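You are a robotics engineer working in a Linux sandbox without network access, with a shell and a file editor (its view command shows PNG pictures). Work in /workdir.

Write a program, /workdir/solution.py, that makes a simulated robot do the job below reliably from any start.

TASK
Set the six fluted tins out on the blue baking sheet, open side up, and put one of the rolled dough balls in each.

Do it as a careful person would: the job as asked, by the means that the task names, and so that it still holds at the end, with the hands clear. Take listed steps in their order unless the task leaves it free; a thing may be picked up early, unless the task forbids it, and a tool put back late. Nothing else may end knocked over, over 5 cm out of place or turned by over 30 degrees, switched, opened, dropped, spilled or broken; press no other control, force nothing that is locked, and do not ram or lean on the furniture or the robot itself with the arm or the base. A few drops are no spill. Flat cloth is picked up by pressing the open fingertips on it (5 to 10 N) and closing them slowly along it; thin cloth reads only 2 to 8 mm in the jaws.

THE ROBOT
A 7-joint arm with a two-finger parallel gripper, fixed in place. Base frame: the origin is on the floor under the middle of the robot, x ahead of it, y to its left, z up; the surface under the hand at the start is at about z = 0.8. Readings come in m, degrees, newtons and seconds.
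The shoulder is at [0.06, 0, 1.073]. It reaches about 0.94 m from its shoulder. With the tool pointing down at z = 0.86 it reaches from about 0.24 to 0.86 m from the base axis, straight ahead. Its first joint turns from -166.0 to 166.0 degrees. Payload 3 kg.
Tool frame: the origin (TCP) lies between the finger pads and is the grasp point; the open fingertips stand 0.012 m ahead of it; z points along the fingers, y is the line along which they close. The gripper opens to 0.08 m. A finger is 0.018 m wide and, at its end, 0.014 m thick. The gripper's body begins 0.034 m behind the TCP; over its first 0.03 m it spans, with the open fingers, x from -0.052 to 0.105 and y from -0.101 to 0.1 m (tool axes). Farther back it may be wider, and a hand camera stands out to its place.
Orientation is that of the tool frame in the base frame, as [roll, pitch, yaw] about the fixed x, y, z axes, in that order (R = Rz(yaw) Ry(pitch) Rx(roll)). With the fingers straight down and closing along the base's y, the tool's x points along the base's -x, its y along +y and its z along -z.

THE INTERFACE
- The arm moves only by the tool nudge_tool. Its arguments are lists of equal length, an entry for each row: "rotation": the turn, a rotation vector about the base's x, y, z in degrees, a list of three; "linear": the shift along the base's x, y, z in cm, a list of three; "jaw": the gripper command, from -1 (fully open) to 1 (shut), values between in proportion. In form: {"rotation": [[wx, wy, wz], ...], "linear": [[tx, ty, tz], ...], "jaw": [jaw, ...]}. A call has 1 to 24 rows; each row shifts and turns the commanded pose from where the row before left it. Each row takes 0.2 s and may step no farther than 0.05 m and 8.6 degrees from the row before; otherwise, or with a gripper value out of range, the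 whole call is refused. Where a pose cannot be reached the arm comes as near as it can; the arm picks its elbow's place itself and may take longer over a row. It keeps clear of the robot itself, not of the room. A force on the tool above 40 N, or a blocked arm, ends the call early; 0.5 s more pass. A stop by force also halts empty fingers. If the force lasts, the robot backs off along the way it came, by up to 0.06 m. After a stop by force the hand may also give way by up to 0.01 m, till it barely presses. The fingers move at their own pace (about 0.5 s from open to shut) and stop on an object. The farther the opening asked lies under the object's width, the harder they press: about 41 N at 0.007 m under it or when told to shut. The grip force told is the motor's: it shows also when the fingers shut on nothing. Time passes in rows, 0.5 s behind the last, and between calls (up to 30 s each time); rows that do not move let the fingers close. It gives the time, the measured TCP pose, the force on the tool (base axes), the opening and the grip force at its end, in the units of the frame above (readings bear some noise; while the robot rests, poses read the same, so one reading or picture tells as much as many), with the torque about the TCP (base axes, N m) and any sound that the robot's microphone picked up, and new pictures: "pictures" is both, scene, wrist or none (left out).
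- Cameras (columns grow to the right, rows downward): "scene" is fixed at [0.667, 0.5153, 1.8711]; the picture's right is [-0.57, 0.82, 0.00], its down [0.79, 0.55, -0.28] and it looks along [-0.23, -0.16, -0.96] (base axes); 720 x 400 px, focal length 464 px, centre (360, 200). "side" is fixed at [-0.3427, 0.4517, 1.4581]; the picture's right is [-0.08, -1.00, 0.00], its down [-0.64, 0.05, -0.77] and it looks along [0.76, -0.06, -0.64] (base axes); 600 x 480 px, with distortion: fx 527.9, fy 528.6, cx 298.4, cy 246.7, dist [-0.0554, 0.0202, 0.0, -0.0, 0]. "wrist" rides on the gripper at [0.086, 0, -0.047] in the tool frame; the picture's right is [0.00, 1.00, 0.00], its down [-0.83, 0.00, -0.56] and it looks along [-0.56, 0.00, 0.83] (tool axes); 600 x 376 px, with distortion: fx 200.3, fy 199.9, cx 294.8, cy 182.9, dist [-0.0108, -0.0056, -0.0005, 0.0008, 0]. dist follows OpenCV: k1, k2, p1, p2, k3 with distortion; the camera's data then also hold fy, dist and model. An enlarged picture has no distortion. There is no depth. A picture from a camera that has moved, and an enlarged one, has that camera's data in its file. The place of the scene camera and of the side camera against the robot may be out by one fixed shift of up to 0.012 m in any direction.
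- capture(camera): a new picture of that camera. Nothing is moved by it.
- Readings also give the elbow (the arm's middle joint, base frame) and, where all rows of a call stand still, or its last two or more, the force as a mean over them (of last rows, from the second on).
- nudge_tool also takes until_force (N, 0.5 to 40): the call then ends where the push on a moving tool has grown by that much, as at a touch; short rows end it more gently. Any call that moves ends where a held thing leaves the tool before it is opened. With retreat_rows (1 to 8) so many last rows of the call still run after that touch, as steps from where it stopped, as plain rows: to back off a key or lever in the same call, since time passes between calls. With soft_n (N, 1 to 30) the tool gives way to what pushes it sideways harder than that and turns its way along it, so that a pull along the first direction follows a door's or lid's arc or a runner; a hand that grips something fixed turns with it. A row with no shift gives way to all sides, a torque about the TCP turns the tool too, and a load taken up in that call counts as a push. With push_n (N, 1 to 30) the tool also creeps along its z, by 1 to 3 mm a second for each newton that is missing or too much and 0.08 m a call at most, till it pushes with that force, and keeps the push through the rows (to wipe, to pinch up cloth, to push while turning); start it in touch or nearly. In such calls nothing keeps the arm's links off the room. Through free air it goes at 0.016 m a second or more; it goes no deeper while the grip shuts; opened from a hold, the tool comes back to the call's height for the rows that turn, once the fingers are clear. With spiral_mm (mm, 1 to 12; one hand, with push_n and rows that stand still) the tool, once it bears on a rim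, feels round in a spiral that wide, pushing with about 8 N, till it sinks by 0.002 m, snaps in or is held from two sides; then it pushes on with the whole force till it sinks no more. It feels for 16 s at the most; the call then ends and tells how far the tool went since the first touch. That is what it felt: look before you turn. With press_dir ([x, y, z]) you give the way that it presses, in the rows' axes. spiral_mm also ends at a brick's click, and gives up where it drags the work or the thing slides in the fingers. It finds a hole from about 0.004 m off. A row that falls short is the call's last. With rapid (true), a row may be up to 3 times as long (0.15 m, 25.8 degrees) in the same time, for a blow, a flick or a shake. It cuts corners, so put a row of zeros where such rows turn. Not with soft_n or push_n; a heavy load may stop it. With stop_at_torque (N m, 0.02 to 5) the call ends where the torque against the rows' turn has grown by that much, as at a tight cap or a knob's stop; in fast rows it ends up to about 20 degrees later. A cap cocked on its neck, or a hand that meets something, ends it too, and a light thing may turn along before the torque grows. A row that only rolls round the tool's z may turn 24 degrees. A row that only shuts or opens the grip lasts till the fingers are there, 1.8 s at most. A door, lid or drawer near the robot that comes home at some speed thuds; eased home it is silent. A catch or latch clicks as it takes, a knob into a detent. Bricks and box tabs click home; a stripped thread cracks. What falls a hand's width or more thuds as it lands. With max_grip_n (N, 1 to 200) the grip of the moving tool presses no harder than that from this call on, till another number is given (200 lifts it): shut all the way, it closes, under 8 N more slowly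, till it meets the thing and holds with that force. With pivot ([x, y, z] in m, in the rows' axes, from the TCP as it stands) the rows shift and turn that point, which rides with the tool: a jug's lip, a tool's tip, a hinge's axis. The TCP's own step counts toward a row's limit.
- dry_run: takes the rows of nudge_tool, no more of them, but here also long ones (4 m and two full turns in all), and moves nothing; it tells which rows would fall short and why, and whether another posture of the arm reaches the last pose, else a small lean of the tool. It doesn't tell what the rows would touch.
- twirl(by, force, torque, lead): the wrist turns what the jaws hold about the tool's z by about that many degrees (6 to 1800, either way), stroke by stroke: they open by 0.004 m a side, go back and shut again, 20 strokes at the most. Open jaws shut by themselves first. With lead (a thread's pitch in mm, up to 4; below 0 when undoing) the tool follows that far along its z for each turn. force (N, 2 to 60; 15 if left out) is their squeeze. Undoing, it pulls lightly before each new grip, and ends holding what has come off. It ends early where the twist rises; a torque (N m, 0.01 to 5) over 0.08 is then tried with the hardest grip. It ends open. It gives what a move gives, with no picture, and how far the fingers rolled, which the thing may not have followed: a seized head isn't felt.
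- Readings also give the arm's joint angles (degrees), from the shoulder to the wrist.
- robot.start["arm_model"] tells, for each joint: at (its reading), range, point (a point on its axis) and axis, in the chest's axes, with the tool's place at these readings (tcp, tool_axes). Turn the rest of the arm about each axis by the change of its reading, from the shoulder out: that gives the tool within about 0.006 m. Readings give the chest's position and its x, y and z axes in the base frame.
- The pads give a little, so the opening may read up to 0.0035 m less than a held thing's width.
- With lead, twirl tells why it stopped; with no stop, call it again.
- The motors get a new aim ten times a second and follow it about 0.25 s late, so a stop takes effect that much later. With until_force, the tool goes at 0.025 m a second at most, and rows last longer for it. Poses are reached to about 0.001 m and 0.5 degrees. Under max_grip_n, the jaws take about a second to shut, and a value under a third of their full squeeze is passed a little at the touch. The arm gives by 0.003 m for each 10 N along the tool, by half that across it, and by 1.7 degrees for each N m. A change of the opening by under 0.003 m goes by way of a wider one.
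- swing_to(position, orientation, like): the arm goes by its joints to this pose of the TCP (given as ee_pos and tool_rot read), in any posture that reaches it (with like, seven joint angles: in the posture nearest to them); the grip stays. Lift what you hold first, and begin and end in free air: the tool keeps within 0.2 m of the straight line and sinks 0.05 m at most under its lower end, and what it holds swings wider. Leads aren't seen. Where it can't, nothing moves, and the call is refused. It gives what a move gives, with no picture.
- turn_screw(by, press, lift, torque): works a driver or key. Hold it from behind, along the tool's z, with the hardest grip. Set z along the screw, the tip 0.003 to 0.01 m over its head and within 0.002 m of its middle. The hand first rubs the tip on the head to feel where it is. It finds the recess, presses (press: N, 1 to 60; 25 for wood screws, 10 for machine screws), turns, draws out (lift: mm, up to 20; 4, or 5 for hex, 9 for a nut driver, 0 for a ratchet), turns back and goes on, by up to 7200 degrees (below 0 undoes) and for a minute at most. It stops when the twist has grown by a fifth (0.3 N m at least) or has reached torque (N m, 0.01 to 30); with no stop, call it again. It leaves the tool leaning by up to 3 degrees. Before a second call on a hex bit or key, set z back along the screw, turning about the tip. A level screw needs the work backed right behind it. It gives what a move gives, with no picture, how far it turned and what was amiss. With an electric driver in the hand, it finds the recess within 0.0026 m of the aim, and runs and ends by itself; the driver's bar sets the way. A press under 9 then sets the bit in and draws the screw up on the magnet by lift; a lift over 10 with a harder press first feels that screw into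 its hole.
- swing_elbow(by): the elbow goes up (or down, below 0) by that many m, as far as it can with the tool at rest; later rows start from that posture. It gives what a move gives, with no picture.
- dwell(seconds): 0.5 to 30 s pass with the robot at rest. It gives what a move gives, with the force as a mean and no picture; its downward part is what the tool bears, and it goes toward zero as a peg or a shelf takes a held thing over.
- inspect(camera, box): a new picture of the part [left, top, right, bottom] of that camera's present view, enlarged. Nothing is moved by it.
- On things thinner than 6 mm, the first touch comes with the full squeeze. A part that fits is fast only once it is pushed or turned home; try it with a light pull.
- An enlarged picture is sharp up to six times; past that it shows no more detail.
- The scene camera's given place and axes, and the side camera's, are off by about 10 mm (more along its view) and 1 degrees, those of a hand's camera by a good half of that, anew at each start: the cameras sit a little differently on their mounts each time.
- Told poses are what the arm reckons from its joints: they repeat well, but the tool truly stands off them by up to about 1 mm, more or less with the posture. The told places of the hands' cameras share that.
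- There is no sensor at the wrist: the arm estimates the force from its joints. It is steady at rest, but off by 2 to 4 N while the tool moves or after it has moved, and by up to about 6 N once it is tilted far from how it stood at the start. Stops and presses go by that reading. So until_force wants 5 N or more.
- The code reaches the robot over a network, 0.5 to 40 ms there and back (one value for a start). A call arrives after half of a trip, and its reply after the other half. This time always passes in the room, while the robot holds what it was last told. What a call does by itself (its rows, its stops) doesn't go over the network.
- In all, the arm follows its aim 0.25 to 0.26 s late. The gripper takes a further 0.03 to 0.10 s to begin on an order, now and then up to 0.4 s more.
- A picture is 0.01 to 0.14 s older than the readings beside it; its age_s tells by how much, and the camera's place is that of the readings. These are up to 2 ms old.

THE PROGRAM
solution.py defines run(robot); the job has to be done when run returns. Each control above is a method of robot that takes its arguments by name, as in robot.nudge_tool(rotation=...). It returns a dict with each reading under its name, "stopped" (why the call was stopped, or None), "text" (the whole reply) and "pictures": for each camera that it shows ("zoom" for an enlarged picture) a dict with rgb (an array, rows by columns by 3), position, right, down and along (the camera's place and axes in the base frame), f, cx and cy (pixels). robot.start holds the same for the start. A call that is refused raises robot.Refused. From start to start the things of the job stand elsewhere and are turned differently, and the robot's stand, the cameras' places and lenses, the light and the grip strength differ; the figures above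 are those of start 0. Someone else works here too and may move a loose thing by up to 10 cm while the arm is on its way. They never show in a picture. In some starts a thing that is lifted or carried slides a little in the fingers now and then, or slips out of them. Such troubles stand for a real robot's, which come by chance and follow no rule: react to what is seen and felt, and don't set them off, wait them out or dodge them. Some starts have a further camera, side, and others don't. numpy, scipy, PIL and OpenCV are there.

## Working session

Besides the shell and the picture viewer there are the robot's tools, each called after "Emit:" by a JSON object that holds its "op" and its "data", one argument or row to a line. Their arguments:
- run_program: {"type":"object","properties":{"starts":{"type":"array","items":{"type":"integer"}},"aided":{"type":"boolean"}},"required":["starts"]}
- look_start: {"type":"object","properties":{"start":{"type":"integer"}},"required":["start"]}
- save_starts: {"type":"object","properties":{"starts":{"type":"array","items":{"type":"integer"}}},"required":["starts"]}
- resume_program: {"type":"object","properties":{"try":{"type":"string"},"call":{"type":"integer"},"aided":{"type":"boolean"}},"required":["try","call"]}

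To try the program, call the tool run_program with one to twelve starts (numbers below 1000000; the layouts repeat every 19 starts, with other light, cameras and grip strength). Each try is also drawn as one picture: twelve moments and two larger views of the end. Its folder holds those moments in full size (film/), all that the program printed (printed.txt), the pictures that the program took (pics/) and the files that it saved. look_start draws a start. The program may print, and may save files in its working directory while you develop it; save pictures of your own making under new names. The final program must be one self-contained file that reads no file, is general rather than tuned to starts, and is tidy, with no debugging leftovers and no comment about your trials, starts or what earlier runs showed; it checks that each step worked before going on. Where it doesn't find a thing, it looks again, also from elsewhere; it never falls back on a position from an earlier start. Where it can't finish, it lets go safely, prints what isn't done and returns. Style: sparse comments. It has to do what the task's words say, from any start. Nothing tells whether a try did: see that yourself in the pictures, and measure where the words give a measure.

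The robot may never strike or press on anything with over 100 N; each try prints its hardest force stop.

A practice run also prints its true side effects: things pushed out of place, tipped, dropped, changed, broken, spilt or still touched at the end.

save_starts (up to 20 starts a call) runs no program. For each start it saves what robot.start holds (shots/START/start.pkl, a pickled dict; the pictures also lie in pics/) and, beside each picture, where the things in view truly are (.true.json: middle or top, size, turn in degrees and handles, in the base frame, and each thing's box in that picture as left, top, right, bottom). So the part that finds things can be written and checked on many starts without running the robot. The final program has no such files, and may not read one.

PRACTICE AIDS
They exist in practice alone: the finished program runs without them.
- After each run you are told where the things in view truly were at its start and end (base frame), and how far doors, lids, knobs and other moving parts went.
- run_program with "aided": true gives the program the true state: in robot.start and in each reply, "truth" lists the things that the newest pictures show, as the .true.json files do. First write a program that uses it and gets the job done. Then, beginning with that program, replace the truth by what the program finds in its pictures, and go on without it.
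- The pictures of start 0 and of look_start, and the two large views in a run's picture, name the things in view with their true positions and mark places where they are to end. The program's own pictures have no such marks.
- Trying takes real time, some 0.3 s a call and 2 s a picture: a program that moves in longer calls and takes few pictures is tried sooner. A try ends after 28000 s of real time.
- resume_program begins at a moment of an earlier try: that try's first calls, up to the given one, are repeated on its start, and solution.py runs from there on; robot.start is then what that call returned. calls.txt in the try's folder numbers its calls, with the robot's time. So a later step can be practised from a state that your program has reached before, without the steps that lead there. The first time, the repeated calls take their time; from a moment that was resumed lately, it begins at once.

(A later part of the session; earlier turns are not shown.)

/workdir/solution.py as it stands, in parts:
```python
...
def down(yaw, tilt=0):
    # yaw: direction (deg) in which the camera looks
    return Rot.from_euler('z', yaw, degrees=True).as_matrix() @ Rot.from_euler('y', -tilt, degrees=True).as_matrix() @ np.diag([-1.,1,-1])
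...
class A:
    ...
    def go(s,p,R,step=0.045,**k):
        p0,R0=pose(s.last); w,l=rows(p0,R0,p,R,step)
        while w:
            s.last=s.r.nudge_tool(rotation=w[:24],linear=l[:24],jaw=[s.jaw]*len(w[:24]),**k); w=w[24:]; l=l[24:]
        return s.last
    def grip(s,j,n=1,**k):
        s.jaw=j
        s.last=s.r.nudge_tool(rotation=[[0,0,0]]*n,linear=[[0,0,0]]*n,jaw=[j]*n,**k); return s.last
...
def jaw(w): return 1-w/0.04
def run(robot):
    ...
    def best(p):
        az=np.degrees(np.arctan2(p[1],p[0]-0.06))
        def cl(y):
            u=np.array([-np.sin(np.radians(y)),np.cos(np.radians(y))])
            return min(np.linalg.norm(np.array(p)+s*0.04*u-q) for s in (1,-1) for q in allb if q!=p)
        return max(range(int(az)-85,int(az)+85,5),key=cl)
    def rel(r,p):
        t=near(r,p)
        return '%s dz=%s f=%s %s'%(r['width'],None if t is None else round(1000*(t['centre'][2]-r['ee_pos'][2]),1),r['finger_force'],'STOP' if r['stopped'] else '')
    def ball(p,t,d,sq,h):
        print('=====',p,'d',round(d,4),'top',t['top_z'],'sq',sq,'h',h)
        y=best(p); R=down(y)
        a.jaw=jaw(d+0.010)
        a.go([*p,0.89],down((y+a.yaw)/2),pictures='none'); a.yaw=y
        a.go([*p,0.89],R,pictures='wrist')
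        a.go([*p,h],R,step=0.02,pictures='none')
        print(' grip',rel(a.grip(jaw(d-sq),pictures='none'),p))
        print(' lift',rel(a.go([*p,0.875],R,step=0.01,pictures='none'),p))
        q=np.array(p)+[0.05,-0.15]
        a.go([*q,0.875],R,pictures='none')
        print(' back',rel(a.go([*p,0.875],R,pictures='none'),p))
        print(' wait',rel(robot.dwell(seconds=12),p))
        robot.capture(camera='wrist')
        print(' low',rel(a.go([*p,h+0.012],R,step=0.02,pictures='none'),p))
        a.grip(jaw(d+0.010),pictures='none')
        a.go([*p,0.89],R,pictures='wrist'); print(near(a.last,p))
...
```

```bash
cd /workdir; for d in $(ls -d runs/* | tail -3); do echo $d; grep -v '^{' $d/printed.txt | tr '\n' '|' | sed 's/=====/\n/g'; echo; done
```

```text
runs/006_start0

 [0.458, 0.536] d 0.0536 top 0.84 sq 0.009 h 0.8175| grip 0.0449 dz=4.0 f=0.8 | lift 0.0449 dz=1.0 f=0.5 | back 0.0449 dz=0.7 f=0.1 | wait 0.0449 dz=0.4 f=0.1 | low 0.0449 dz=-0.2 f=0.7 |
 [0.343, 0.545] d 0.0475 top 0.835 sq 0.009 h 0.8205| grip 0.0385 dz=-2.4 f=0.2 | lift 0.0385 dz=-4.0 f=0.6 | back 0.0385 dz=-3.9 f=1.3 | wait 0.0385 dz=-4.1 f=0.2 | low 0.0385 dz=-4.5 f=0.5 |
 [0.399, 0.587] d 0.0561 top 0.841 sq 0.005 h 0.8145| grip 0.0516 dz=6.3 f=0.9 | lift 0.0514 dz=-53.4 f=0.1 | back 0.0514 dz=-53.7 f=0.0 | wait 0.0514 dz=-53.8 f=0.1 | low 0.0516 dz=-9.2 f=0.6 |
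 [0.323, 0.627] d 0.052 top 0.838 sq 0.005 h 0.8175| grip 0.0466 dz=1.7 f=0.8 | lift 0.0466 dz=-0.9 f=0.2 | back 0.0466 dz=-3.5 f=0.2 | wait 0.0466 dz=-4.9 f=0.1 | low 0.0466 dz=-5.1 f=0.3 |
 [0.176, 0.663] d 0.0548 top 0.841 sq 0.005 h 0.8205| grip 0.0498 dz=-0.4 f=0.6 | lift 0.0496 dz=-3.2 f=0.0 | back 0.0496 dz=-6.8 f=0.1 | wait 0.0496 dz=-7.1 f=0.6 | low 0.0496 dz=-7.8 f=0.3 |
 [0.255, 0.666] d 0.0552 top 0.84 sq 0.007 h 0.8145| grip 0.0479 dz=6.0 f=1.0 | lift 0.0479 dz=3.3 f=0.9 | back 0.0479 dz=1.2 f=0.2 | wait 0.0479 dz=-9.8 f=0.6 | low 0.0479 dz=-6.1 f=0.3 |
 [0.319, 0.694] d 0.0503 top 0.837 sq 0.007 h 0.8175| grip 0.0433 dz=0.1 f=0.0 | lift 0.0433 dz=-1.5 f=0.1 | back 0.0433 dz=-1.8 f=0.3 | wait 0.0433 dz=-2.3 f=0.2 | low 0.0433 dz=-2.7 f=0.7 |
 [0.139, 0.741] d 0.0516 top 0.839 sq 0.007 h 0.8205| grip 0.0444 dz=-1.1 f=0.8 | lift 0.0442 dz=-3.8 f=0.2 | back 0.0442 dz=-4.3 f=0.8 | wait 0.0442 dz=-5.5 f=0.1 | low 0.0442 dz=-4.8 f=1.3 |
 [0.211, 0.746] d 0.0513 top 0.838 sq 0.009 h 0.8145| grip 0.0426 dz=4.7 f=0.8 | lift 0.0424 dz=3.0 f=0.1 | back 0.0424 dz=3.4 f=0.2 | wait 0.0424 dz=3.3 f=0.1 | low 0.0424 dz=3.0 f=0.9 |
runs/006_start19

 [0.458, 0.536] d 0.0536 top 0.84 sq 0.005 h 0.8145| grip 0.0479 dz=7.1 f=0.5 | lift 0.0486 dz=-4.9 f=0.5 | back 0.0486 dz=None f=0.0 | wait 0.0486 dz=None f=0.0 | low 0.0486 dz=None f=0.0 |None|
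 [0.342, 0.545] d 0.047 top 0.835 sq 0.005 h 0.8175| grip 0.0418 dz=1.1 f=0.6 | lift 0.0418 dz=-1.0 f=0.2 | back 0.0418 dz=-2.2 f=0.1 | wait 0.0418 dz=-2.5 f=0.3 | low 0.0418 dz=-2.3 f=0.2 |
 [0.399, 0.587] d 0.0557 top 0.841 sq 0.005 h 0.8205| grip 0.0509 dz=0.6 f=0.4 | lift 0.0509 dz=-5.7 f=0.4 | back 0.0505 dz=-53.8 f=0.1 | wait 0.0505 dz=-53.8 f=0.0 | low 0.0509 dz=-19.8 f=0.4 |
 [0.323, 0.627] d 0.0524 top 0.838 sq 0.007 h 0.8145| grip 0.0456 dz=4.5 f=0.2 | lift 0.0452 dz=1.5 f=0.4 | back 0.0452 dz=1.0 f=0.4 | wait 0.0452 dz=-3.2 f=0.1 | low 0.0452 dz=-2.7 f=0.1 |
 [0.176, 0.663] d 0.0548 top 0.841 sq 0.007 h 0.8175| grip 0.0479 dz=2.4 f=0.3 | lift 0.0479 dz=-0.4 f=0.3 | back 0.0479 dz=-1.7 f=0.3 | wait 0.0479 dz=-1.7 f=0.1 | low 0.0479 dz=-1.7 f=0.3 |
 [0.255, 0.666] d 0.0551 top 0.84 sq 0.007 h 0.8205| grip 0.0479 dz=-0.8 f=0.8 | lift 0.0479 dz=-3.8 f=0.7 | back 0.0479 dz=-5.3 f=0.4 | wait 0.0479 dz=-16.6 f=0.5 | low 0.0479 dz=-12.7 f=0.2 |
 [0.319, 0.694] d 0.0504 top 0.837 sq 0.009 h 0.8145| grip 0.0433 dz=2.5 f=0.0 | lift 0.0414 dz=0.8 f=0.3 | back 0.0414 dz=0.9 f=0.6 | wait 0.0414 dz=0.6 f=0.3 | low 0.0414 dz=0.3 f=0.2 |
 [0.138, 0.741] d 0.0515 top 0.839 sq 0.009 h 0.8175| grip 0.0426 dz=1.4 f=1.0 | lift 0.0426 dz=-0.8 f=0.7 | back 0.0426 dz=-1.3 f=0.7 | wait 0.0426 dz=-0.9 f=0.4 | low 0.0426 dz=-1.8 f=0.6 |
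 [0.21, 0.747] d 0.0513 top 0.838 sq 0.009 h 0.8205| grip 0.0426 dz=-2.1 f=0.4 | lift 0.0426 dz=-3.4 f=0.5 | back 0.0426 dz=-4.2 f=0.7 | wait 0.0426 dz=-4.1 f=0.5 | low 0.0426 dz=-4.3 f=0.3 |
runs/006_start8

 [0.493, 0.5] d 0.0548 top 0.84 sq 0.005 h 0.8145| grip 0.05 dz=5.3 f=0.4 | lift 0.05 dz=-55.1 f=0.0 | back 0.05 dz=-54.8 f=0.1 | wait 0.05 dz=-55.0 f=0.2 | low 0.05 dz=-8.8 f=0.6 |
 [0.378, 0.51] d 0.047 top 0.835 sq 0.005 h 0.8175| grip 0.0422 dz=-0.2 f=0.6 | lift 0.0422 dz=-3.2 f=0.7 | back 0.0422 dz=-3.9 f=0.7 | wait 0.0422 dz=-3.9 f=0.0 | low 0.0422 dz=-3.8 f=0.7 |
 [0.434, 0.551] d 0.0564 top 0.841 sq 0.005 h 0.8205| grip 0.0514 dz=0.1 f=0.4 | lift 0.0511 dz=-53.3 f=0.0 | back 0.0511 dz=-54.3 f=0.0 | wait 0.0511 dz=-53.9 f=0.0 | low 0.0514 dz=-13.1 f=0.4 |
 [0.358, 0.592] d 0.052 top 0.838 sq 0.007 h 0.8145| grip 0.0448 dz=4.4 f=0.2 | lift 0.0448 dz=2.0 f=0.2 | back 0.0448 dz=1.1 f=0.1 | wait 0.0448 dz=0.2 f=0.4 | low 0.0448 dz=0.1 f=0.2 |
 [0.212, 0.628] d 0.0542 top 0.841 sq 0.007 h 0.8175| grip 0.0459 dz=3.2 f=1.6 | lift 0.0474 dz=-54.2 f=0.0 | back 0.0474 dz=-54.1 f=0.0 | wait 0.0474 dz=-54.4 f=0.1 | low 0.0474 dz=-11.9 f=0.2 |
 [0.29, 0.63] d 0.0548 top 0.84 sq 0.007 h 0.8205| grip 0.0477 dz=-1.4 f=0.5 | lift 0.0477 dz=-4.0 f=0.3 | back 0.0477 dz=-5.9 f=0.5 | wait 0.0474 dz=-15.6 f=0.5 | low 0.0477 dz=-12.0 f=0.6 |
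 [0.355, 0.658] d 0.0501 top 0.837 sq 0.009 h 0.8145| grip 0.0407 dz=3.4 f=1.0 | lift 0.0407 dz=1.6 f=0.0 | back 0.0407 dz=1.5 f=0.8 | wait 0.0407 dz=1.2 f=0.1 | low 0.0407 dz=0.9 f=0.2 |
 [0.174, 0.705] d 0.0519 top 0.839 sq 0.009 h 0.8175| grip 0.0433 dz=2.9 f=0.5 | lift 0.0433 dz=1.0 f=0.2 | back 0.0433 dz=-0.5 f=0.1 | wait 0.0433 dz=-0.4 f=0.5 | low 0.0433 dz=-0.2 f=0.1 |
 [0.246, 0.711] d 0.0513 top 0.838 sq 0.009 h 0.8205| grip 0.0418 dz=-1.4 f=0.1 | lift 0.0418 dz=-55.2 f=0.1 | back 0.0418 dz=-54.4 f=0.0 | wait 0.0418 dz=-54.4 f=0.1 | low 0.0418 dz=-14.0 f=0.1 |
```

```bash
cd /workdir; python3 - <<'E'
s=open('solution.py').read()
i=s.index('    def ball(')
s=s[:i]+'''    def ball(p,t,d,sq,mode):
        h=0.816
        print('=====',p,'d',round(d,4),'target',round(d-sq,4),mode)
        y=best(p); R=down(y)
        a.jaw=jaw(d+0.010)
        a.go([*p,0.89],down((y+a.yaw)/2),pictures='none',max_grip_n={'A':200,'B':2,'C':200,'D':5}[mode]); a.yaw=y
        a.go([*p,0.89],R,pictures='wrist')
        a.go([*p,h],R,step=0.02,pictures='none')
        if mode=='C': print(' pre',rel(a.grip(jaw(d-sq+0.004),pictures='none'),p))
        print(' grip',rel(a.grip(jaw(d-sq),pictures='none'),p))
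        print(' 2',rel(robot.dwell(seconds=0.5),p))
        print(' lift',rel(a.go([*p,0.86],R,step=0.01,pictures='none'),p))
        q=np.array(p)+[0.05,-0.15]
        a.go([*p,0.875],R,pictures='none')
        a.go([*q,0.875],R,pictures='none')
        print(' back',rel(a.go([*p,0.875],R,pictures='none'),p))
        print(' wait',rel(robot.dwell(seconds=6),p))
        a.go([*p,h+0.008],R,step=0.02,pictures='none')
        a.grip(jaw(d+0.010),pictures='none')
        a.go([*p,0.89],R,pictures='none')
    a.yaw=0
    a.go(np.array(robot.start['ee_pos'])*[1,1,0]+[0,0,1.05],down(0),pictures='none')
    for F in (200,2,5):
      for k in range(4):
        a.grip(jaw(0.064),pictures='none',max_grip_n=F); t0=a.last['t']
        w=[a.grip(jaw(0.044),pictures='none')['width']]; t1=a.last['t']
        w+=[robot.dwell(seconds=0.5)['width'] for _ in range(2)]
        print('air',F,round(t1-t0,1),w)
    B.sort(key=lambda b:b[0][1])
    k=int(robot.start['ee_pos'][0]*1000)%4
    for i,(p,t) in enumerate(B):
        cn=np.array(t['corners']); d=(np.linalg.norm(cn[0]-cn[2])+np.linalg.norm(cn[1]-cn[3]))/2
        ball(p,t,d,0.010,'ABCD'[(i+k)%4])
'''
open('solution.py','w').write(s)
E
```

```text
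(no output)
```

Emit:
{"op": "run_program", "data": {
  "starts": [8,27,9,10],
  "aided": true
}}

```text
start 8: the program ran to its end; ended at 259 s after 169 calls; force stops 0; side effects: none; picture: runs/007_start8/film.png
truly, at the start (base frame, m): blue baking sheet middle [0.707, 0.156, 0.804], turned -45.0 degrees; fluted tin middle [0.546, 0.413, 0.82], turned -37.0 degrees; fluted tin middle [0.411, 0.391, 0.812], turned -50.0 degrees; fluted tin middle [0.607, 0.332, 0.82], turned -145.0 degrees; fluted tin middle [0.654, 0.422, 0.82], turned -46.0 degrees; fluted tin middle [0.606, 0.548, 0.82], turned 114.0 degrees; fluted tin middle [0.717, 0.483, 0.82], turned -46.0 degrees; dough ball middle [0.355, 0.658, 0.818]; dough ball middle [0.358, 0.592, 0.819]; dough ball middle [0.434, 0.551, 0.82]; dough ball middle [0.493, 0.5, 0.82]; dough ball middle [0.246, 0.711, 0.819]; dough ball middle [0.29, 0.63, 0.82]; dough ball middle [0.378, 0.51, 0.817]; dough ball middle [0.174, 0.705, 0.819]; dough ball middle [0.212, 0.628, 0.82]
truly, at the end (base frame, m): blue baking sheet middle [0.707, 0.156, 0.804], turned -45.0 degrees; fluted tin middle [0.546, 0.413, 0.82], turned -37.0 degrees; fluted tin middle [0.411, 0.391, 0.812], turned -50.0 degrees; fluted tin middle [0.607, 0.332, 0.82], turned -145.0 degrees; fluted tin middle [0.654, 0.422, 0.82], turned -46.0 degrees; fluted tin middle [0.606, 0.548, 0.82], turned 114.0 degrees; fluted tin middle [0.717, 0.483, 0.82], turned -46.0 degrees; dough ball middle [0.355, 0.658, 0.818]; dough ball middle [0.357, 0.592, 0.82]; dough ball middle [0.433, 0.551, 0.821]; dough ball middle [0.493, 0.501, 0.821]; dough ball middle [0.246, 0.71, 0.819]; dough ball middle [0.292, 0.629,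 0.821]; dough ball middle [0.378, 0.509, 0.818]; dough ball middle [0.174, 0.706, 0.819]; dough ball middle [0.212, 0.627, 0.821]
air 200 0.9 [0.044, 0.044, 0.044]
air 200 1.1 [0.044, 0.044, 0.044]
air 200 0.9 [0.044, 0.044, 0.044]
air 200 0.9 [0.044, 0.044, 0.044]
air 2 2.4 [0.0448, 0.0448, 0.0448]
air 2 1.7 [0.0425, 0.0425, 0.0466]
air 2 1.7 [0.0429, 0.0437, 0.0437]
air 2 1.9 [0.0448, 0.0448, 0.0448]
air 5 1.7 [0.0429, 0.044, 0.044]
air 5 1.7 [0.044, 0.044, 0.044]
air 5 1.7 [0.0433, 0.0433, 0.0433]
air 5 2.5 [0.0444, 0.0444, 0.0444]
===== [0.493, 0.5] d 0.0548 target 0.0448 C
 pre 0.0485 dz=4.7 f=0.3 
 grip 0.0425 dz=4.5 f=1.2 
 2 0.0448 dz=4.4 f=0.7 
 lift 0.0448 dz=1.9 f=0.7 
 back 0.0448 dz=1.8 f=0.5 
 wait 0.0448 dz=1.8 f=0.7 
===== [0.378, 0.51] d 0.047 target 0.037 D
 grip 0.0281 dz=3.2 f=3.8 
 2 0.0374 dz=2.3 f=0.0 
 lift 0.0374 dz=-41.7 f=0.0 
 back 0.0374 dz=-56.1 f=0.0 
 wait 0.0374 dz=-56.3 f=0.0 
===== [0.434, 0.551] d 0.0564 target 0.0464 A
 grip 0.0466 dz=5.7 f=0.5 
 2 0.0466 dz=5.6 f=0.6 
 lift 0.0466 dz=2.5 f=0.3 
 back 0.0466 dz=0.8 f=0.5 
 wait 0.0466 dz=-0.5 f=0.3 
===== [0.358, 0.592] d 0.052 target 0.042 B
 grip 0.0455 dz=2.9 f=0.1 STOP
 2 0.0425 dz=3.7 f=0.1 
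 lift 0.0425 dz=-39.8 f=0.1 
 back 0.0425 dz=-54.8 f=0.1 
 wait 0.0425 dz=-55.1 f=0.0 
===== [0.212, 0.628] d 0.0542 target 0.0442 C
 pre 0.0481 dz=4.6 f=1.5 
 grip 0.0422 dz=5.3 f=1.2 
 2 0.044 dz=5.2 f=0.6 
 lift 0.044 dz=3.1 f=0.1 
 back 0.044 dz=2.9 f=0.2 
 wait 0.044 dz=2.2 f=0.6 
===== [0.29, 0.63] d 0.0548 target 0.0448 D
 grip 0.0433 dz=4.9 f=1.3 
 2 0.0451 dz=3.8 f=0.3 
 lift 0.0451 dz=1.6 f=1.0 
 back 0.0451 dz=0.0 f=0.4 
 wait 0.0451 dz=-3.0 f=0.5 
===== [0.355, 0.658] d 0.0501 target 0.0401 A
 grip 0.0403 dz=2.3 f=0.2 
 2 0.0403 dz=2.3 f=1.0 
 lift 0.0403 dz=0.6 f=0.5 
 back 0.0403 dz=0.6 f=0.9 
 wait 0.0403 dz=-0.1 f=0.2 
===== [0.174, 0.705] d 0.0519 target 0.0419 B
 grip 0.0422 dz=2.7 f=0.6 
 2 0.0422 dz=2.7 f=0.7 
 lift 0.0422 dz=0.8 f=0.6 
 back 0.0422 dz=0.2 f=0.3 
 wait 0.0422 dz=0.1 f=0.1 
===== [0.246, 0.711] d 0.0513 target 0.0413 C
 pre 0.0451 dz=2.4 f=1.1 
 grip 0.0418 dz=3.6 f=0.2 
 2 0.0418 dz=3.6 f=0.3 
 lift 0.0418 dz=1.9 f=0.3 
 back 0.0418 dz=1.2 f=0.2 
 wait 0.0418 dz=1.8 f=0.1

start 27: the program ran to its end; ended at 255 s after 169 calls; force stops 0; side effects: none; picture: runs/007_start27/film.png
truly, at the start (base frame, m): blue baking sheet middle [0.707, 0.156, 0.804], turned -45.0 degrees; fluted tin middle [0.546, 0.414, 0.82], turned -37.0 degrees; fluted tin middle [0.41, 0.391, 0.812], turned -50.0 degrees; fluted tin middle [0.607, 0.333, 0.82], turned -145.0 degrees; fluted tin middle [0.654, 0.422, 0.82], turned -46.0 degrees; fluted tin middle [0.606, 0.548, 0.82], turned 114.0 degrees; fluted tin middle [0.717, 0.483, 0.82], turned -46.0 degrees; dough ball middle [0.354, 0.659, 0.818]; dough ball middle [0.358, 0.592, 0.819]; dough ball middle [0.434, 0.552, 0.82]; dough ball middle [0.493, 0.501, 0.82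]; dough ball middle [0.246, 0.711, 0.819]; dough ball middle [0.29, 0.631, 0.82]; dough ball middle [0.378, 0.51, 0.817]; dough ball middle [0.174, 0.705, 0.819]; dough ball middle [0.211, 0.628, 0.82]
truly, at the end (base frame, m): blue baking sheet middle [0.707, 0.156, 0.804], turned -45.0 degrees; fluted tin middle [0.546, 0.414, 0.82], turned -37.0 degrees; fluted tin middle [0.41, 0.391, 0.812], turned -50.0 degrees; fluted tin middle [0.607, 0.333, 0.82], turned -145.0 degrees; fluted tin middle [0.654, 0.422, 0.82], turned -46.0 degrees; fluted tin middle [0.606, 0.548, 0.82], turned 114.0 degrees; fluted tin middle [0.717, 0.483, 0.82], turned -46.0 degrees; dough ball middle [0.354, 0.66, 0.818]; dough ball middle [0.358, 0.592, 0.819]; dough ball middle [0.433, 0.553, 0.821]; dough ball middle [0.49, 0.5, 0.818]; dough ball middle [0.245, 0.712, 0.819]; dough ball middle [0.29, 0.631, 0.821]; dough ball middle [0.377, 0.512, 0.818]; dough ball middle [0.173, 0.706, 0.819]; dough ball middle [0.211, 0.628, 0.82]
air 200 0.9 [0.044, 0.044, 0.044]
air 200 0.9 [0.044, 0.044, 0.044]
air 200 0.9 [0.044, 0.044, 0.044]
air 200 0.9 [0.044, 0.044, 0.044]
air 2 1.7 [0.0451, 0.042, 0.0442]
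air 2 1.7 [0.0431, 0.0442, 0.0442]
air 2 1.9 [0.0423, 0.0442, 0.0442]
air 2 1.9 [0.0423, 0.0442, 0.0442]
air 5 1.6 [0.0431, 0.0431, 0.0431]
air 5 2.5 [0.0454, 0.0487, 0.0456]
air 5 1.7 [0.0456, 0.0487, 0.0442]
air 5 2.5 [0.0451, 0.0451, 0.0465]
===== [0.493, 0.501] d 0.054 target 0.044 C
 pre 0.0482 dz=6.0 f=0.0 
 grip 0.0445 dz=6.0 f=0.5 
 2 0.0445 dz=6.0 f=0.2 
 lift 0.0442 dz=-39.7 f=0.1 
 back 0.0442 dz=-53.2 f=0.0 
 wait 0.0442 dz=-53.7 f=0.0 
===== [0.378, 0.51] d 0.0475 target 0.0375 D
 grip 0.0378 dz=2.2 f=0.8 
 2 0.0378 dz=2.1 f=0.0 
 lift 0.0378 dz=0.7 f=0.4 
 back 0.0378 dz=0.4 f=0.4 
 wait 0.0378 dz=0.5 f=0.4 
===== [0.434, 0.552] d 0.0557 target 0.0457 A
 grip 0.0459 dz=5.3 f=1.2 
 2 0.0459 dz=5.3 f=1.1 
 lift 0.0459 dz=2.2 f=0.6 
 back 0.0459 dz=1.2 f=0.0 
 wait 0.0459 dz=-0.6 f=0.7 
===== [0.358, 0.592] d 0.0515 target 0.0415 B
 grip 0.0414 dz=3.9 f=1.5 
 2 0.0414 dz=3.9 f=1.2 
 lift 0.0412 dz=1.6 f=0.5 
 back 0.0412 dz=1.4 f=0.6 
 wait 0.0412 dz=1.1 f=0.4 
===== [0.211, 0.628] d 0.0548 target 0.0448 C
 pre 0.0468 dz=4.1 f=0.8 
 grip 0.0451 dz=5.0 f=0.5 
 2 0.0451 dz=4.1 f=1.3 
 lift 0.0451 dz=2.9 f=0.8 
 back 0.0451 dz=2.5 f=0.7 
 wait 0.0451 dz=2.0 f=0.8 
===== [0.29, 0.631] d 0.0549 target 0.0449 D
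 grip 0.0454 dz=4.2 f=1.1 
 2 0.0454 dz=4.2 f=0.6 
 lift 0.0454 dz=3.2 f=0.9 
 back 0.0454 dz=1.2 f=0.1 
 wait 0.0454 dz=-1.9 f=0.2 
===== [0.354, 0.659] d 0.0505 target 0.0405 A
 grip 0.0406 dz=1.2 f=1.3 
 2 0.0406 dz=1.2 f=0.8 
 lift 0.0406 dz=0.2 f=0.8 
 back 0.0403 dz=-0.4 f=0.4 
 wait 0.0403 dz=-0.1 f=0.5 
===== [0.174, 0.705] d 0.0516 target 0.0416 B
 grip 0.0417 dz=2.9 f=0.3 
 2 0.0417 dz=2.9 f=0.1 
 lift 0.0414 dz=1.3 f=0.6 
 back 0.0414 dz=0.4 f=0.5 
 wait 0.0414 dz=1.0 f=0.6 
===== [0.246, 0.711] d 0.0513 target 0.0413 C
 pre 0.0454 dz=2.6 f=0.3 
 grip 0.0406 dz=2.5 f=1.0 
 2 0.0395 dz=2.4 f=1.2 
 lift 0.0409 dz=1.4 f=0.7 
 back 0.0409 dz=1.2 f=0.5 
 wait 0.0409 dz=1.4 f=0.4

start 9: the program ran to its end; ended at 259 s after 168 calls; force stops 0; side effects: none; picture: runs/007_start9/film.png
truly, at the start (base frame, m): blue baking sheet middle [0.707, 0.156, 0.804], turned -45.0 degrees; fluted tin middle [0.495, 0.374, 0.816], turned 74.0 degrees; fluted tin middle [0.614, 0.318, 0.82], turned -67.0 degrees; fluted tin middle [0.629, 0.506, 0.82], turned 134.0 degrees; fluted tin middle [0.527, 0.59, 0.812], turned 144.0 degrees; fluted tin middle [0.67, 0.583, 0.818], turned -43.0 degrees; fluted tin middle [0.723, 0.47, 0.82], turned -45.0 degrees; dough ball middle [0.355, 0.658, 0.818]; dough ball middle [0.358, 0.592, 0.819]; dough ball middle [0.434, 0.551, 0.82]; dough ball middle [0.493, 0.5, 0.82]; dough ball middle [0.246, 0.711, 0.819]; dough ball middle [0.29, 0.63, 0.82]; dough ball middle [0.378, 0.51, 0.817]; dough ball middle [0.174, 0.705, 0.819]; dough ball middle [0.212, 0.628, 0.82]
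truly, at the end (base frame, m): blue baking sheet middle [0.707, 0.156, 0.804], turned -45.0 degrees; fluted tin middle [0.495, 0.374, 0.816], turned 74.0 degrees; fluted tin middle [0.614, 0.318, 0.82], turned -67.0 degrees; fluted tin middle [0.629, 0.506, 0.82], turned 134.0 degrees; fluted tin middle [0.527, 0.59, 0.812], turned 144.0 degrees; fluted tin middle [0.67, 0.583, 0.818], turned -43.0 degrees; fluted tin middle [0.723, 0.47, 0.82], turned -45.0 degrees; dough ball middle [0.353, 0.658, 0.818]; dough ball middle [0.359, 0.591, 0.819]; dough ball middle [0.433, 0.552, 0.821]; dough ball middle [0.493, 0.501, 0.821]; dough ball middle [0.246, 0.712, 0.819]; dough ball middle [0.291, 0.631, 0.821]; dough ball middle [0.379, 0.511, 0.818]; dough ball middle [0.173, 0.706, 0.819]; dough ball middle [0.211, 0.628, 0.821]
air 200 0.9 [0.044, 0.044, 0.044]
air 200 0.9 [0.044, 0.044, 0.044]
air 200 0.9 [0.044, 0.044, 0.044]
air 200 0.9 [0.044, 0.044, 0.044]
air 2 2.7 [0.0452, 0.0424, 0.043]
air 2 2.4 [0.045, 0.045, 0.0468]
air 2 1.7 [0.0448, 0.0468, 0.0434]
air 2 1.9 [0.0436, 0.0436, 0.0436]
air 5 1.7 [0.0464, 0.0438, 0.0438]
air 5 1.7 [0.0458, 0.0458, 0.0458]
air 5 2.5 [0.0458, 0.0454, 0.0484]
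air 5 1.8 [0.0438, 0.0438, 0.0438]
===== [0.493, 0.5] d 0.0548 target 0.0448 A
 grip 0.0452 dz=4.8 f=1.4 
 2 0.0452 dz=4.8 f=1.1 
 lift 0.0452 dz=2.5 f=0.1 
 back 0.045 dz=2.1 f=0.0 
 wait 0.045 dz=2.0 f=1.0 
===== [0.378, 0.51] d 0.047 target 0.037 B
 grip 0.0396 dz=2.0 f=0.2 STOP
 2 0.037 dz=1.9 f=1.1 
 lift 0.0368 dz=0.2 f=0.6 
 back 0.0368 dz=0.5 f=0.2 
 wait 0.0368 dz=-0.4 f=0.2 
===== [0.434, 0.551] d 0.0564 target 0.0464 C
 pre 0.0484 dz=5.6 f=0.8 
 grip 0.046 dz=5.6 f=0.6 
 2 0.0458 dz=5.7 f=1.2 
 lift 0.0458 dz=2.7 f=0.8 
 back 0.0458 dz=1.6 f=0.5 
 wait 0.0458 dz=1.1 f=0.5 
===== [0.358, 0.592] d 0.052 target 0.042 D
 grip 0.0422 dz=3.9 f=1.0 
 2 0.0422 dz=2.9 f=1.4 
 lift 0.042 dz=1.8 f=0.8 
 back 0.042 dz=1.5 f=0.9 
 wait 0.042 dz=0.8 f=1.0 
===== [0.212, 0.628] d 0.0542 target 0.0442 A
 grip 0.0448 dz=5.0 f=1.5 
 2 0.0446 dz=5.0 f=0.9 
 lift 0.0444 dz=3.5 f=1.0 
 back 0.0444 dz=2.4 f=0.2 
 wait 0.0442 dz=2.7 f=0.8 
===== [0.29, 0.63] d 0.0548 target 0.0448 B
 grip 0.0452 dz=4.0 f=1.7 
 2 0.0452 dz=4.1 f=1.4 
 lift 0.0452 dz=2.6 f=0.6 
 back 0.045 dz=0.6 f=0.5 
 wait 0.0448 dz=-2.1 f=0.1 
===== [0.355, 0.658] d 0.0501 target 0.0401 C
 pre 0.0442 dz=2.3 f=0.6 
 grip 0.04 dz=2.2 f=0.4 
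 2 0.04 dz=2.2 f=0.4 
 lift 0.0398 dz=1.4 f=0.3 
 back 0.0398 dz=0.8 f=0.4 
 wait 0.0398 dz=0.8 f=0.8 
===== [0.174, 0.705] d 0.0519 target 0.0419 D
 grip 0.042 dz=2.9 f=0.4 
 2 0.0418 dz=2.9 f=0.9 
 lift 0.0418 dz=2.0 f=0.5 
 back 0.0418 dz=0.2 f=0.3 
 wait 0.0416 dz=0.1 f=0.7 
===== [0.246, 0.711] d 0.0513 target 0.0413 A
 grip 0.0416 dz=3.2 f=1.0 
 2 0.0416 dz=3.2 f=0.7 
 lift 0.0414 dz=2.1 f=0.6 
 back 0.0414 dz=2.1 f=0.1 
 wait 0.0414 dz=1.9 f=0.5

start 10: the program ran to its end; ended at 261 s after 168 calls; force stops 0; side effects: none; picture: runs/007_start10/film.png
truly, at the start (base frame, m): blue baking sheet middle [0.714, 0.172, 0.804], turned -43.0 degrees; fluted tin middle [0.532, 0.412, 0.82], turned -45.0 degrees; fluted tin middle [0.653, 0.313, 0.817], turned -40.0 degrees; fluted tin middle [0.594, 0.474, 0.82], turned -45.0 degrees; fluted tin middle [0.473, 0.343, 0.812], turned -67.0 degrees; fluted tin middle [0.646, 0.575, 0.82], turned 22.0 degrees; fluted tin middle [0.704, 0.445, 0.82], turned 179.0 degrees; dough ball middle [0.355, 0.658, 0.818]; dough ball middle [0.358, 0.592, 0.819]; dough ball middle [0.434, 0.551, 0.82]; dough ball middle [0.493, 0.5, 0.82]; dough ball middle [0.246, 0.711, 0.819]; dough ball middle [0.29, 0.63, 0.82]; dough ball middle [0.378, 0.51, 0.817]; dough ball middle [0.174, 0.705, 0.819]; dough ball middle [0.212, 0.628, 0.82]
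truly, at the end (base frame, m): blue baking sheet middle [0.714, 0.172, 0.804], turned -43.0 degrees; fluted tin middle [0.532, 0.412, 0.82], turned -45.0 degrees; fluted tin middle [0.653, 0.313, 0.817], turned -40.0 degrees; fluted tin middle [0.594, 0.474, 0.82], turned -45.0 degrees; fluted tin middle [0.473, 0.343, 0.812], turned -67.0 degrees; fluted tin middle [0.646, 0.575, 0.82], turned 22.0 degrees; fluted tin middle [0.704, 0.445, 0.82], turned 179.0 degrees; dough ball middle [0.356, 0.658, 0.818]; dough ball middle [0.359, 0.591, 0.819]; dough ball middle [0.434, 0.551, 0.821]; dough ball middle [0.494, 0.501, 0.821]; dough ball middle [0.246, 0.711, 0.819]; dough ball middle [0.291, 0.629, 0.82]; dough ball middle [0.378, 0.51, 0.818]; dough ball middle [0.175, 0.706, 0.819]; dough ball middle [0.212, 0.628, 0.82]
air 200 0.9 [0.044, 0.044, 0.044]
air 200 0.9 [0.044, 0.044, 0.044]
air 200 0.9 [0.044, 0.044, 0.044]
air 200 0.9 [0.044, 0.044, 0.044]
air 2 1.8 [0.045, 0.045, 0.045]
air 2 2.0 [0.0428, 0.0434, 0.0434]
air 2 1.9 [0.0425, 0.0437, 0.0437]
air 2 1.7 [0.0425, 0.0434, 0.0434]
air 5 1.7 [0.0446, 0.0446, 0.0446]
air 5 1.7 [0.0446, 0.0446, 0.0446]
air 5 2.4 [0.0453, 0.045, 0.048]
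air 5 1.7 [0.0446, 0.0446, 0.0446]
===== [0.493, 0.5] d 0.0548 target 0.0448 A
 grip 0.045 dz=5.4 f=0.9 
 2 0.045 dz=5.5 f=0.5 
 lift 0.045 dz=2.6 f=0.7 
 back 0.0446 dz=2.1 f=0.6 
 wait 0.0446 dz=2.1 f=0.5 
===== [0.378, 0.51] d 0.047 target 0.037 B
 grip 0.0366 dz=2.1 f=1.5 STOP
 2 0.0366 dz=2.1 f=1.4 
 lift 0.0366 dz=0.4 f=0.7 
 back 0.0366 dz=0.6 f=0.5 
 wait 0.0366 dz=0.4 f=0.6 
===== [0.434, 0.551] d 0.0564 target 0.0464 C
 pre 0.0505 dz=5.3 f=0.6 
 grip 0.0459 dz=5.2 f=1.2 
 2 0.0459 dz=5.3 f=0.8 
 lift 0.0456 dz=2.4 f=0.7 
 back 0.0456 dz=1.2 f=0.7 
 wait 0.0456 dz=1.0 f=0.5 
===== [0.358, 0.592] d 0.052 target 0.042 D
 grip 0.0422 dz=3.1 f=0.6 
 2 0.0422 dz=3.1 f=0.9 
 lift 0.0422 dz=1.2 f=0.5 
 back 0.0422 dz=1.2 f=0.2 
 wait 0.0422 dz=0.9 f=0.8 
===== [0.212, 0.628] d 0.0542 target 0.0442 A
 grip 0.0446 dz=5.0 f=0.8 
 2 0.0446 dz=5.0 f=1.7 
 lift 0.0446 dz=3.3 f=0.6 
 back 0.0446 dz=2.1 f=0.9 
 wait 0.0446 dz=2.1 f=0.6 
===== [0.29, 0.63] d 0.0548 target 0.0448 B
 grip 0.0443 dz=4.4 f=1.1 STOP
 2 0.0443 dz=4.4 f=0.9 
 lift 0.0443 dz=2.8 f=1.0 
 back 0.0443 dz=2.1 f=0.5 
 wait 0.0443 dz=1.9 f=0.5 
===== [0.355, 0.658] d 0.0501 target 0.0401 C
 pre 0.0443 dz=2.1 f=0.2 
 grip 0.0394 dz=2.0 f=0.8 
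 2 0.0394 dz=2.0 f=1.0 
 lift 0.0394 dz=0.5 f=0.5 
 back 0.0394 dz=0.6 f=0.5 
 wait 0.0394 dz=0.5 f=0.1 
===== [0.174, 0.705] d 0.0519 target 0.0419 D
 grip 0.0406 dz=3.1 f=1.3 
 2 0.0418 dz=3.1 f=0.1 
 lift 0.0418 dz=1.1 f=0.6 
 back 0.0418 dz=0.7 f=0.7 
 wait 0.0418 dz=0.5 f=0.9 
===== [0.246, 0.711] d 0.0513 target 0.0413 A
 grip 0.0391 dz=3.0 f=1.2 
 2 0.0412 dz=2.9 f=0.7 
 lift 0.0412 dz=1.4 f=0.3 
 back 0.0412 dz=1.9 f=0.5 
 wait 0.0412 dz=1.1 f=0.2
```

```bash
cd /workdir; for d in $(ls -d runs/007*); do echo $d; grep -v '^{' $d/printed.txt | tr '\n' '|' | sed 's/=====/\n/g'; echo; done
```

```text
runs/007_start10
air 200 0.9 [0.044, 0.044, 0.044]|air 200 0.9 [0.044, 0.044, 0.044]|air 200 0.9 [0.044, 0.044, 0.044]|air 200 0.9 [0.044, 0.044, 0.044]|air 2 1.8 [0.045, 0.045, 0.045]|air 2 2.0 [0.0428, 0.0434, 0.0434]|air 2 1.9 [0.0425, 0.0437, 0.0437]|air 2 1.7 [0.0425, 0.0434, 0.0434]|air 5 1.7 [0.0446, 0.0446, 0.0446]|air 5 1.7 [0.0446, 0.0446, 0.0446]|air 5 2.4 [0.0453, 0.045, 0.048]|air 5 1.7 [0.0446, 0.0446, 0.0446]|
 [0.493, 0.5] d 0.0548 target 0.0448 A| grip 0.045 dz=5.4 f=0.9 | 2 0.045 dz=5.5 f=0.5 | lift 0.045 dz=2.6 f=0.7 | back 0.0446 dz=2.1 f=0.6 | wait 0.0446 dz=2.1 f=0.5 |
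 [0.378, 0.51] d 0.047 target 0.037 B| grip 0.0366 dz=2.1 f=1.5 STOP| 2 0.0366 dz=2.1 f=1.4 | lift 0.0366 dz=0.4 f=0.7 | back 0.0366 dz=0.6 f=0.5 | wait 0.0366 dz=0.4 f=0.6 |
 [0.434, 0.551] d 0.0564 target 0.0464 C| pre 0.0505 dz=5.3 f=0.6 | grip 0.0459 dz=5.2 f=1.2 | 2 0.0459 dz=5.3 f=0.8 | lift 0.0456 dz=2.4 f=0.7 | back 0.0456 dz=1.2 f=0.7 | wait 0.0456 dz=1.0 f=0.5 |
 [0.358, 0.592] d 0.052 target 0.042 D| grip 0.0422 dz=3.1 f=0.6 | 2 0.0422 dz=3.1 f=0.9 | lift 0.0422 dz=1.2 f=0.5 | back 0.0422 dz=1.2 f=0.2 | wait 0.0422 dz=0.9 f=0.8 |
 [0.212, 0.628] d 0.0542 target 0.0442 A| grip 0.0446 dz=5.0 f=0.8 | 2 0.0446 dz=5.0 f=1.7 | lift 0.0446 dz=3.3 f=0.6 | back 0.0446 dz=2.1 f=0.9 | wait 0.0446 dz=2.1 f=0.6 |
 [0.29, 0.63] d 0.0548 target 0.0448 B| grip 0.0443 dz=4.4 f=1.1 STOP| 2 0.0443 dz=4.4 f=0.9 | lift 0.0443 dz=2.8 f=1.0 | back 0.0443 dz=2.1 f=0.5 | wait 0.0443 dz=1.9 f=0.5 |
 [0.355, 0.658] d 0.0501 target 0.0401 C| pre 0.0443 dz=2.1 f=0.2 | grip 0.0394 dz=2.0 f=0.8 | 2 0.0394 dz=2.0 f=1.0 | lift 0.0394 dz=0.5 f=0.5 | back 0.0394 dz=0.6 f=0.5 | wait 0.0394 dz=0.5 f=0.1 |
 [0.174, 0.705] d 0.0519 target 0.0419 D| grip 0.0406 dz=3.1 f=1.3 | 2 0.0418 dz=3.1 f=0.1 | lift 0.0418 dz=1.1 f=0.6 | back 0.0418 dz=0.7 f=0.7 | wait 0.0418 dz=0.5 f=0.9 |
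 [0.246, 0.711] d 0.0513 target 0.0413 A| grip 0.0391 dz=3.0 f=1.2 | 2 0.0412 dz=2.9 f=0.7 | lift 0.0412 dz=1.4 f=0.3 | back 0.0412 dz=1.9 f=0.5 | wait 0.0412 dz=1.1 f=0.2 |
runs/007_start27
air 200 0.9 [0.044, 0.044, 0.044]|air 200 0.9 [0.044, 0.044, 0.044]|air 200 0.9 [0.044, 0.044, 0.044]|air 200 0.9 [0.044, 0.044, 0.044]|air 2 1.7 [0.0451, 0.042, 0.0442]|air 2 1.7 [0.0431, 0.0442, 0.0442]|air 2 1.9 [0.0423, 0.0442, 0.0442]|air 2 1.9 [0.0423, 0.0442, 0.0442]|air 5 1.6 [0.0431, 0.0431, 0.0431]|air 5 2.5 [0.0454, 0.0487, 0.0456]|air 5 1.7 [0.0456, 0.0487, 0.0442]|air 5 2.5 [0.0451, 0.0451, 0.0465]|
 [0.493, 0.501] d 0.054 target 0.044 C| pre 0.0482 dz=6.0 f=0.0 | grip 0.0445 dz=6.0 f=0.5 | 2 0.0445 dz=6.0 f=0.2 | lift 0.0442 dz=-39.7 f=0.1 | back 0.0442 dz=-53.2 f=0.0 | wait 0.0442 dz=-53.7 f=0.0 |
 [0.378, 0.51] d 0.0475 target 0.0375 D| grip 0.0378 dz=2.2 f=0.8 | 2 0.0378 dz=2.1 f=0.0 | lift 0.0378 dz=0.7 f=0.4 | back 0.0378 dz=0.4 f=0.4 | wait 0.0378 dz=0.5 f=0.4 |
 [0.434, 0.552] d 0.0557 target 0.0457 A| grip 0.0459 dz=5.3 f=1.2 | 2 0.0459 dz=5.3 f=1.1 | lift 0.0459 dz=2.2 f=0.6 | back 0.0459 dz=1.2 f=0.0 | wait 0.0459 dz=-0.6 f=0.7 |
 [0.358, 0.592] d 0.0515 target 0.0415 B| grip 0.0414 dz=3.9 f=1.5 | 2 0.0414 dz=3.9 f=1.2 | lift 0.0412 dz=1.6 f=0.5 | back 0.0412 dz=1.4 f=0.6 | wait 0.0412 dz=1.1 f=0.4 |
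 [0.211, 0.628] d 0.0548 target 0.0448 C| pre 0.0468 dz=4.1 f=0.8 | grip 0.0451 dz=5.0 f=0.5 | 2 0.0451 dz=4.1 f=1.3 | lift 0.0451 dz=2.9 f=0.8 | back 0.0451 dz=2.5 f=0.7 | wait 0.0451 dz=2.0 f=0.8 |
 [0.29, 0.631] d 0.0549 target 0.0449 D| grip 0.0454 dz=4.2 f=1.1 | 2 0.0454 dz=4.2 f=0.6 | lift 0.0454 dz=3.2 f=0.9 | back 0.0454 dz=1.2 f=0.1 | wait 0.0454 dz=-1.9 f=0.2 |
 [0.354, 0.659] d 0.0505 target 0.0405 A| grip 0.0406 dz=1.2 f=1.3 | 2 0.0406 dz=1.2 f=0.8 | lift 0.0406 dz=0.2 f=0.8 | back 0.0403 dz=-0.4 f=0.4 | wait 0.0403 dz=-0.1 f=0.5 |
 [0.174, 0.705] d 0.0516 target 0.0416 B| grip 0.0417 dz=2.9 f=0.3 | 2 0.0417 dz=2.9 f=0.1 | lift 0.0414 dz=1.3 f=0.6 | back 0.0414 dz=0.4 f=0.5 | wait 0.0414 dz=1.0 f=0.6 |
 [0.246, 0.711] d 0.0513 target 0.0413 C| pre 0.0454 dz=2.6 f=0.3 | grip 0.0406 dz=2.5 f=1.0 | 2 0.0395 dz=2.4 f=1.2 | lift 0.0409 dz=1.4 f=0.7 | back 0.0409 dz=1.2 f=0.5 | wait 0.0409 dz=1.4 f=0.4 |
runs/007_start8
air 200 0.9 [0.044, 0.044, 0.044]|air 200 1.1 [0.044, 0.044, 0.044]|air 200 0.9 [0.044, 0.044, 0.044]|air 200 0.9 [0.044, 0.044, 0.044]|air 2 2.4 [0.0448, 0.0448, 0.0448]|air 2 1.7 [0.0425, 0.0425, 0.0466]|air 2 1.7 [0.0429, 0.0437, 0.0437]|air 2 1.9 [0.0448, 0.0448, 0.0448]|air 5 1.7 [0.0429, 0.044, 0.044]|air 5 1.7 [0.044, 0.044, 0.044]|air 5 1.7 [0.0433, 0.0433, 0.0433]|air 5 2.5 [0.0444, 0.0444, 0.0444]|
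 [0.493, 0.5] d 0.0548 target 0.0448 C| pre 0.0485 dz=4.7 f=0.3 | grip 0.0425 dz=4.5 f=1.2 | 2 0.0448 dz=4.4 f=0.7 | lift 0.0448 dz=1.9 f=0.7 | back 0.0448 dz=1.8 f=0.5 | wait 0.0448 dz=1.8 f=0.7 |
 [0.378, 0.51] d 0.047 target 0.037 D| grip 0.0281 dz=3.2 f=3.8 | 2 0.0374 dz=2.3 f=0.0 | lift 0.0374 dz=-41.7 f=0.0 | back 0.0374 dz=-56.1 f=0.0 | wait 0.0374 dz=-56.3 f=0.0 |
 [0.434, 0.551] d 0.0564 target 0.0464 A| grip 0.0466 dz=5.7 f=0.5 | 2 0.0466 dz=5.6 f=0.6 | lift 0.0466 dz=2.5 f=0.3 | back 0.0466 dz=0.8 f=0.5 | wait 0.0466 dz=-0.5 f=0.3 |
 [0.358, 0.592] d 0.052 target 0.042 B| grip 0.0455 dz=2.9 f=0.1 STOP| 2 0.0425 dz=3.7 f=0.1 | lift 0.0425 dz=-39.8 f=0.1 | back 0.0425 dz=-54.8 f=0.1 | wait 0.0425 dz=-55.1 f=0.0 |
 [0.212, 0.628] d 0.0542 target 0.0442 C| pre 0.0481 dz=4.6 f=1.5 | grip 0.0422 dz=5.3 f=1.2 | 2 0.044 dz=5.2 f=0.6 | lift 0.044 dz=3.1 f=0.1 | back 0.044 dz=2.9 f=0.2 | wait 0.044 dz=2.2 f=0.6 |
 [0.29, 0.63] d 0.0548 target 0.0448 D| grip 0.0433 dz=4.9 f=1.3 | 2 0.0451 dz=3.8 f=0.3 | lift 0.0451 dz=1.6 f=1.0 | back 0.0451 dz=0.0 f=0.4 | wait 0.0451 dz=-3.0 f=0.5 |
 [0.355, 0.658] d 0.0501 target 0.0401 A| grip 0.0403 dz=2.3 f=0.2 | 2 0.0403 dz=2.3 f=1.0 | lift 0.0403 dz=0.6 f=0.5 | back 0.0403 dz=0.6 f=0.9 | wait 0.0403 dz=-0.1 f=0.2 |
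 [0.174, 0.705] d 0.0519 target 0.0419 B| grip 0.0422 dz=2.7 f=0.6 | 2 0.0422 dz=2.7 f=0.7 | lift 0.0422 dz=0.8 f=0.6 | back 0.0422 dz=0.2 f=0.3 | wait 0.0422 dz=0.1 f=0.1 |
 [0.246, 0.711] d 0.0513 target 0.0413 C| pre 0.0451 dz=2.4 f=1.1 | grip 0.0418 dz=3.6 f=0.2 | 2 0.0418 dz=3.6 f=0.3 | lift 0.0418 dz=1.9 f=0.3 | back 0.0418 dz=1.2 f=0.2 | wait 0.0418 dz=1.8 f=0.1 |
runs/007_start9
air 200 0.9 [0.044, 0.044, 0.044]|air 200 0.9 [0.044, 0.044, 0.044]|air 200 0.9 [0.044, 0.044, 0.044]|air 200 0.9 [0.044, 0.044, 0.044]|air 2 2.7 [0.0452, 0.0424, 0.043]|air 2 2.4 [0.045, 0.045, 0.0468]|air 2 1.7 [0.0448, 0.0468, 0.0434]|air 2 1.9 [0.0436, 0.0436, 0.0436]|air 5 1.7 [0.0464, 0.0438, 0.0438]|air 5 1.7 [0.0458, 0.0458, 0.0458]|air 5 2.5 [0.0458, 0.0454, 0.0484]|air 5 1.8 [0.0438, 0.0438, 0.0438]|
 [0.493, 0.5] d 0.0548 target 0.0448 A| grip 0.0452 dz=4.8 f=1.4 | 2 0.0452 dz=4.8 f=1.1 | lift 0.0452 dz=2.5 f=0.1 | back 0.045 dz=2.1 f=0.0 | wait 0.045 dz=2.0 f=1.0 |
 [0.378, 0.51] d 0.047 target 0.037 B| grip 0.0396 dz=2.0 f=0.2 STOP| 2 0.037 dz=1.9 f=1.1 | lift 0.0368 dz=0.2 f=0.6 | back 0.0368 dz=0.5 f=0.2 | wait 0.0368 dz=-0.4 f=0.2 |
 [0.434, 0.551] d 0.0564 target 0.0464 C| pre 0.0484 dz=5.6 f=0.8 | grip 0.046 dz=5.6 f=0.6 | 2 0.0458 dz=5.7 f=1.2 | lift 0.0458 dz=2.7 f=0.8 | back 0.0458 dz=1.6 f=0.5 | wait 0.0458 dz=1.1 f=0.5 |
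 [0.358, 0.592] d 0.052 target 0.042 D| grip 0.0422 dz=3.9 f=1.0 | 2 0.0422 dz=2.9 f=1.4 | lift 0.042 dz=1.8 f=0.8 | back 0.042 dz=1.5 f=0.9 | wait 0.042 dz=0.8 f=1.0 |
 [0.212, 0.628] d 0.0542 target 0.0442 A| grip 0.0448 dz=5.0 f=1.5 | 2 0.0446 dz=5.0 f=0.9 | lift 0.0444 dz=3.5 f=1.0 | back 0.0444 dz=2.4 f=0.2 | wait 0.0442 dz=2.7 f=0.8 |
 [0.29, 0.63] d 0.0548 target 0.0448 B| grip 0.0452 dz=4.0 f=1.7 | 2 0.0452 dz=4.1 f=1.4 | lift 0.0452 dz=2.6 f=0.6 | back 0.045 dz=0.6 f=0.5 | wait 0.0448 dz=-2.1 f=0.1 |
 [0.355, 0.658] d 0.0501 target 0.0401 C| pre 0.0442 dz=2.3 f=0.6 | grip 0.04 dz=2.2 f=0.4 | 2 0.04 dz=2.2 f=0.4 | lift 0.0398 dz=1.4 f=0.3 | back 0.0398 dz=0.8 f=0.4 | wait 0.0398 dz=0.8 f=0.8 |
 [0.174, 0.705] d 0.0519 target 0.0419 D| grip 0.042 dz=2.9 f=0.4 | 2 0.0418 dz=2.9 f=0.9 | lift 0.0418 dz=2.0 f=0.5 | back 0.0418 dz=0.2 f=0.3 | wait 0.0416 dz=0.1 f=0.7 |
 [0.246, 0.711] d 0.0513 target 0.0413 A| grip 0.0416 dz=3.2 f=1.0 | 2 0.0416 dz=3.2 f=0.7 | lift 0.0414 dz=2.1 f=0.6 | back 0.0414 dz=2.1 f=0.1 | wait 0.0414 dz=1.9 f=0.5 |
```

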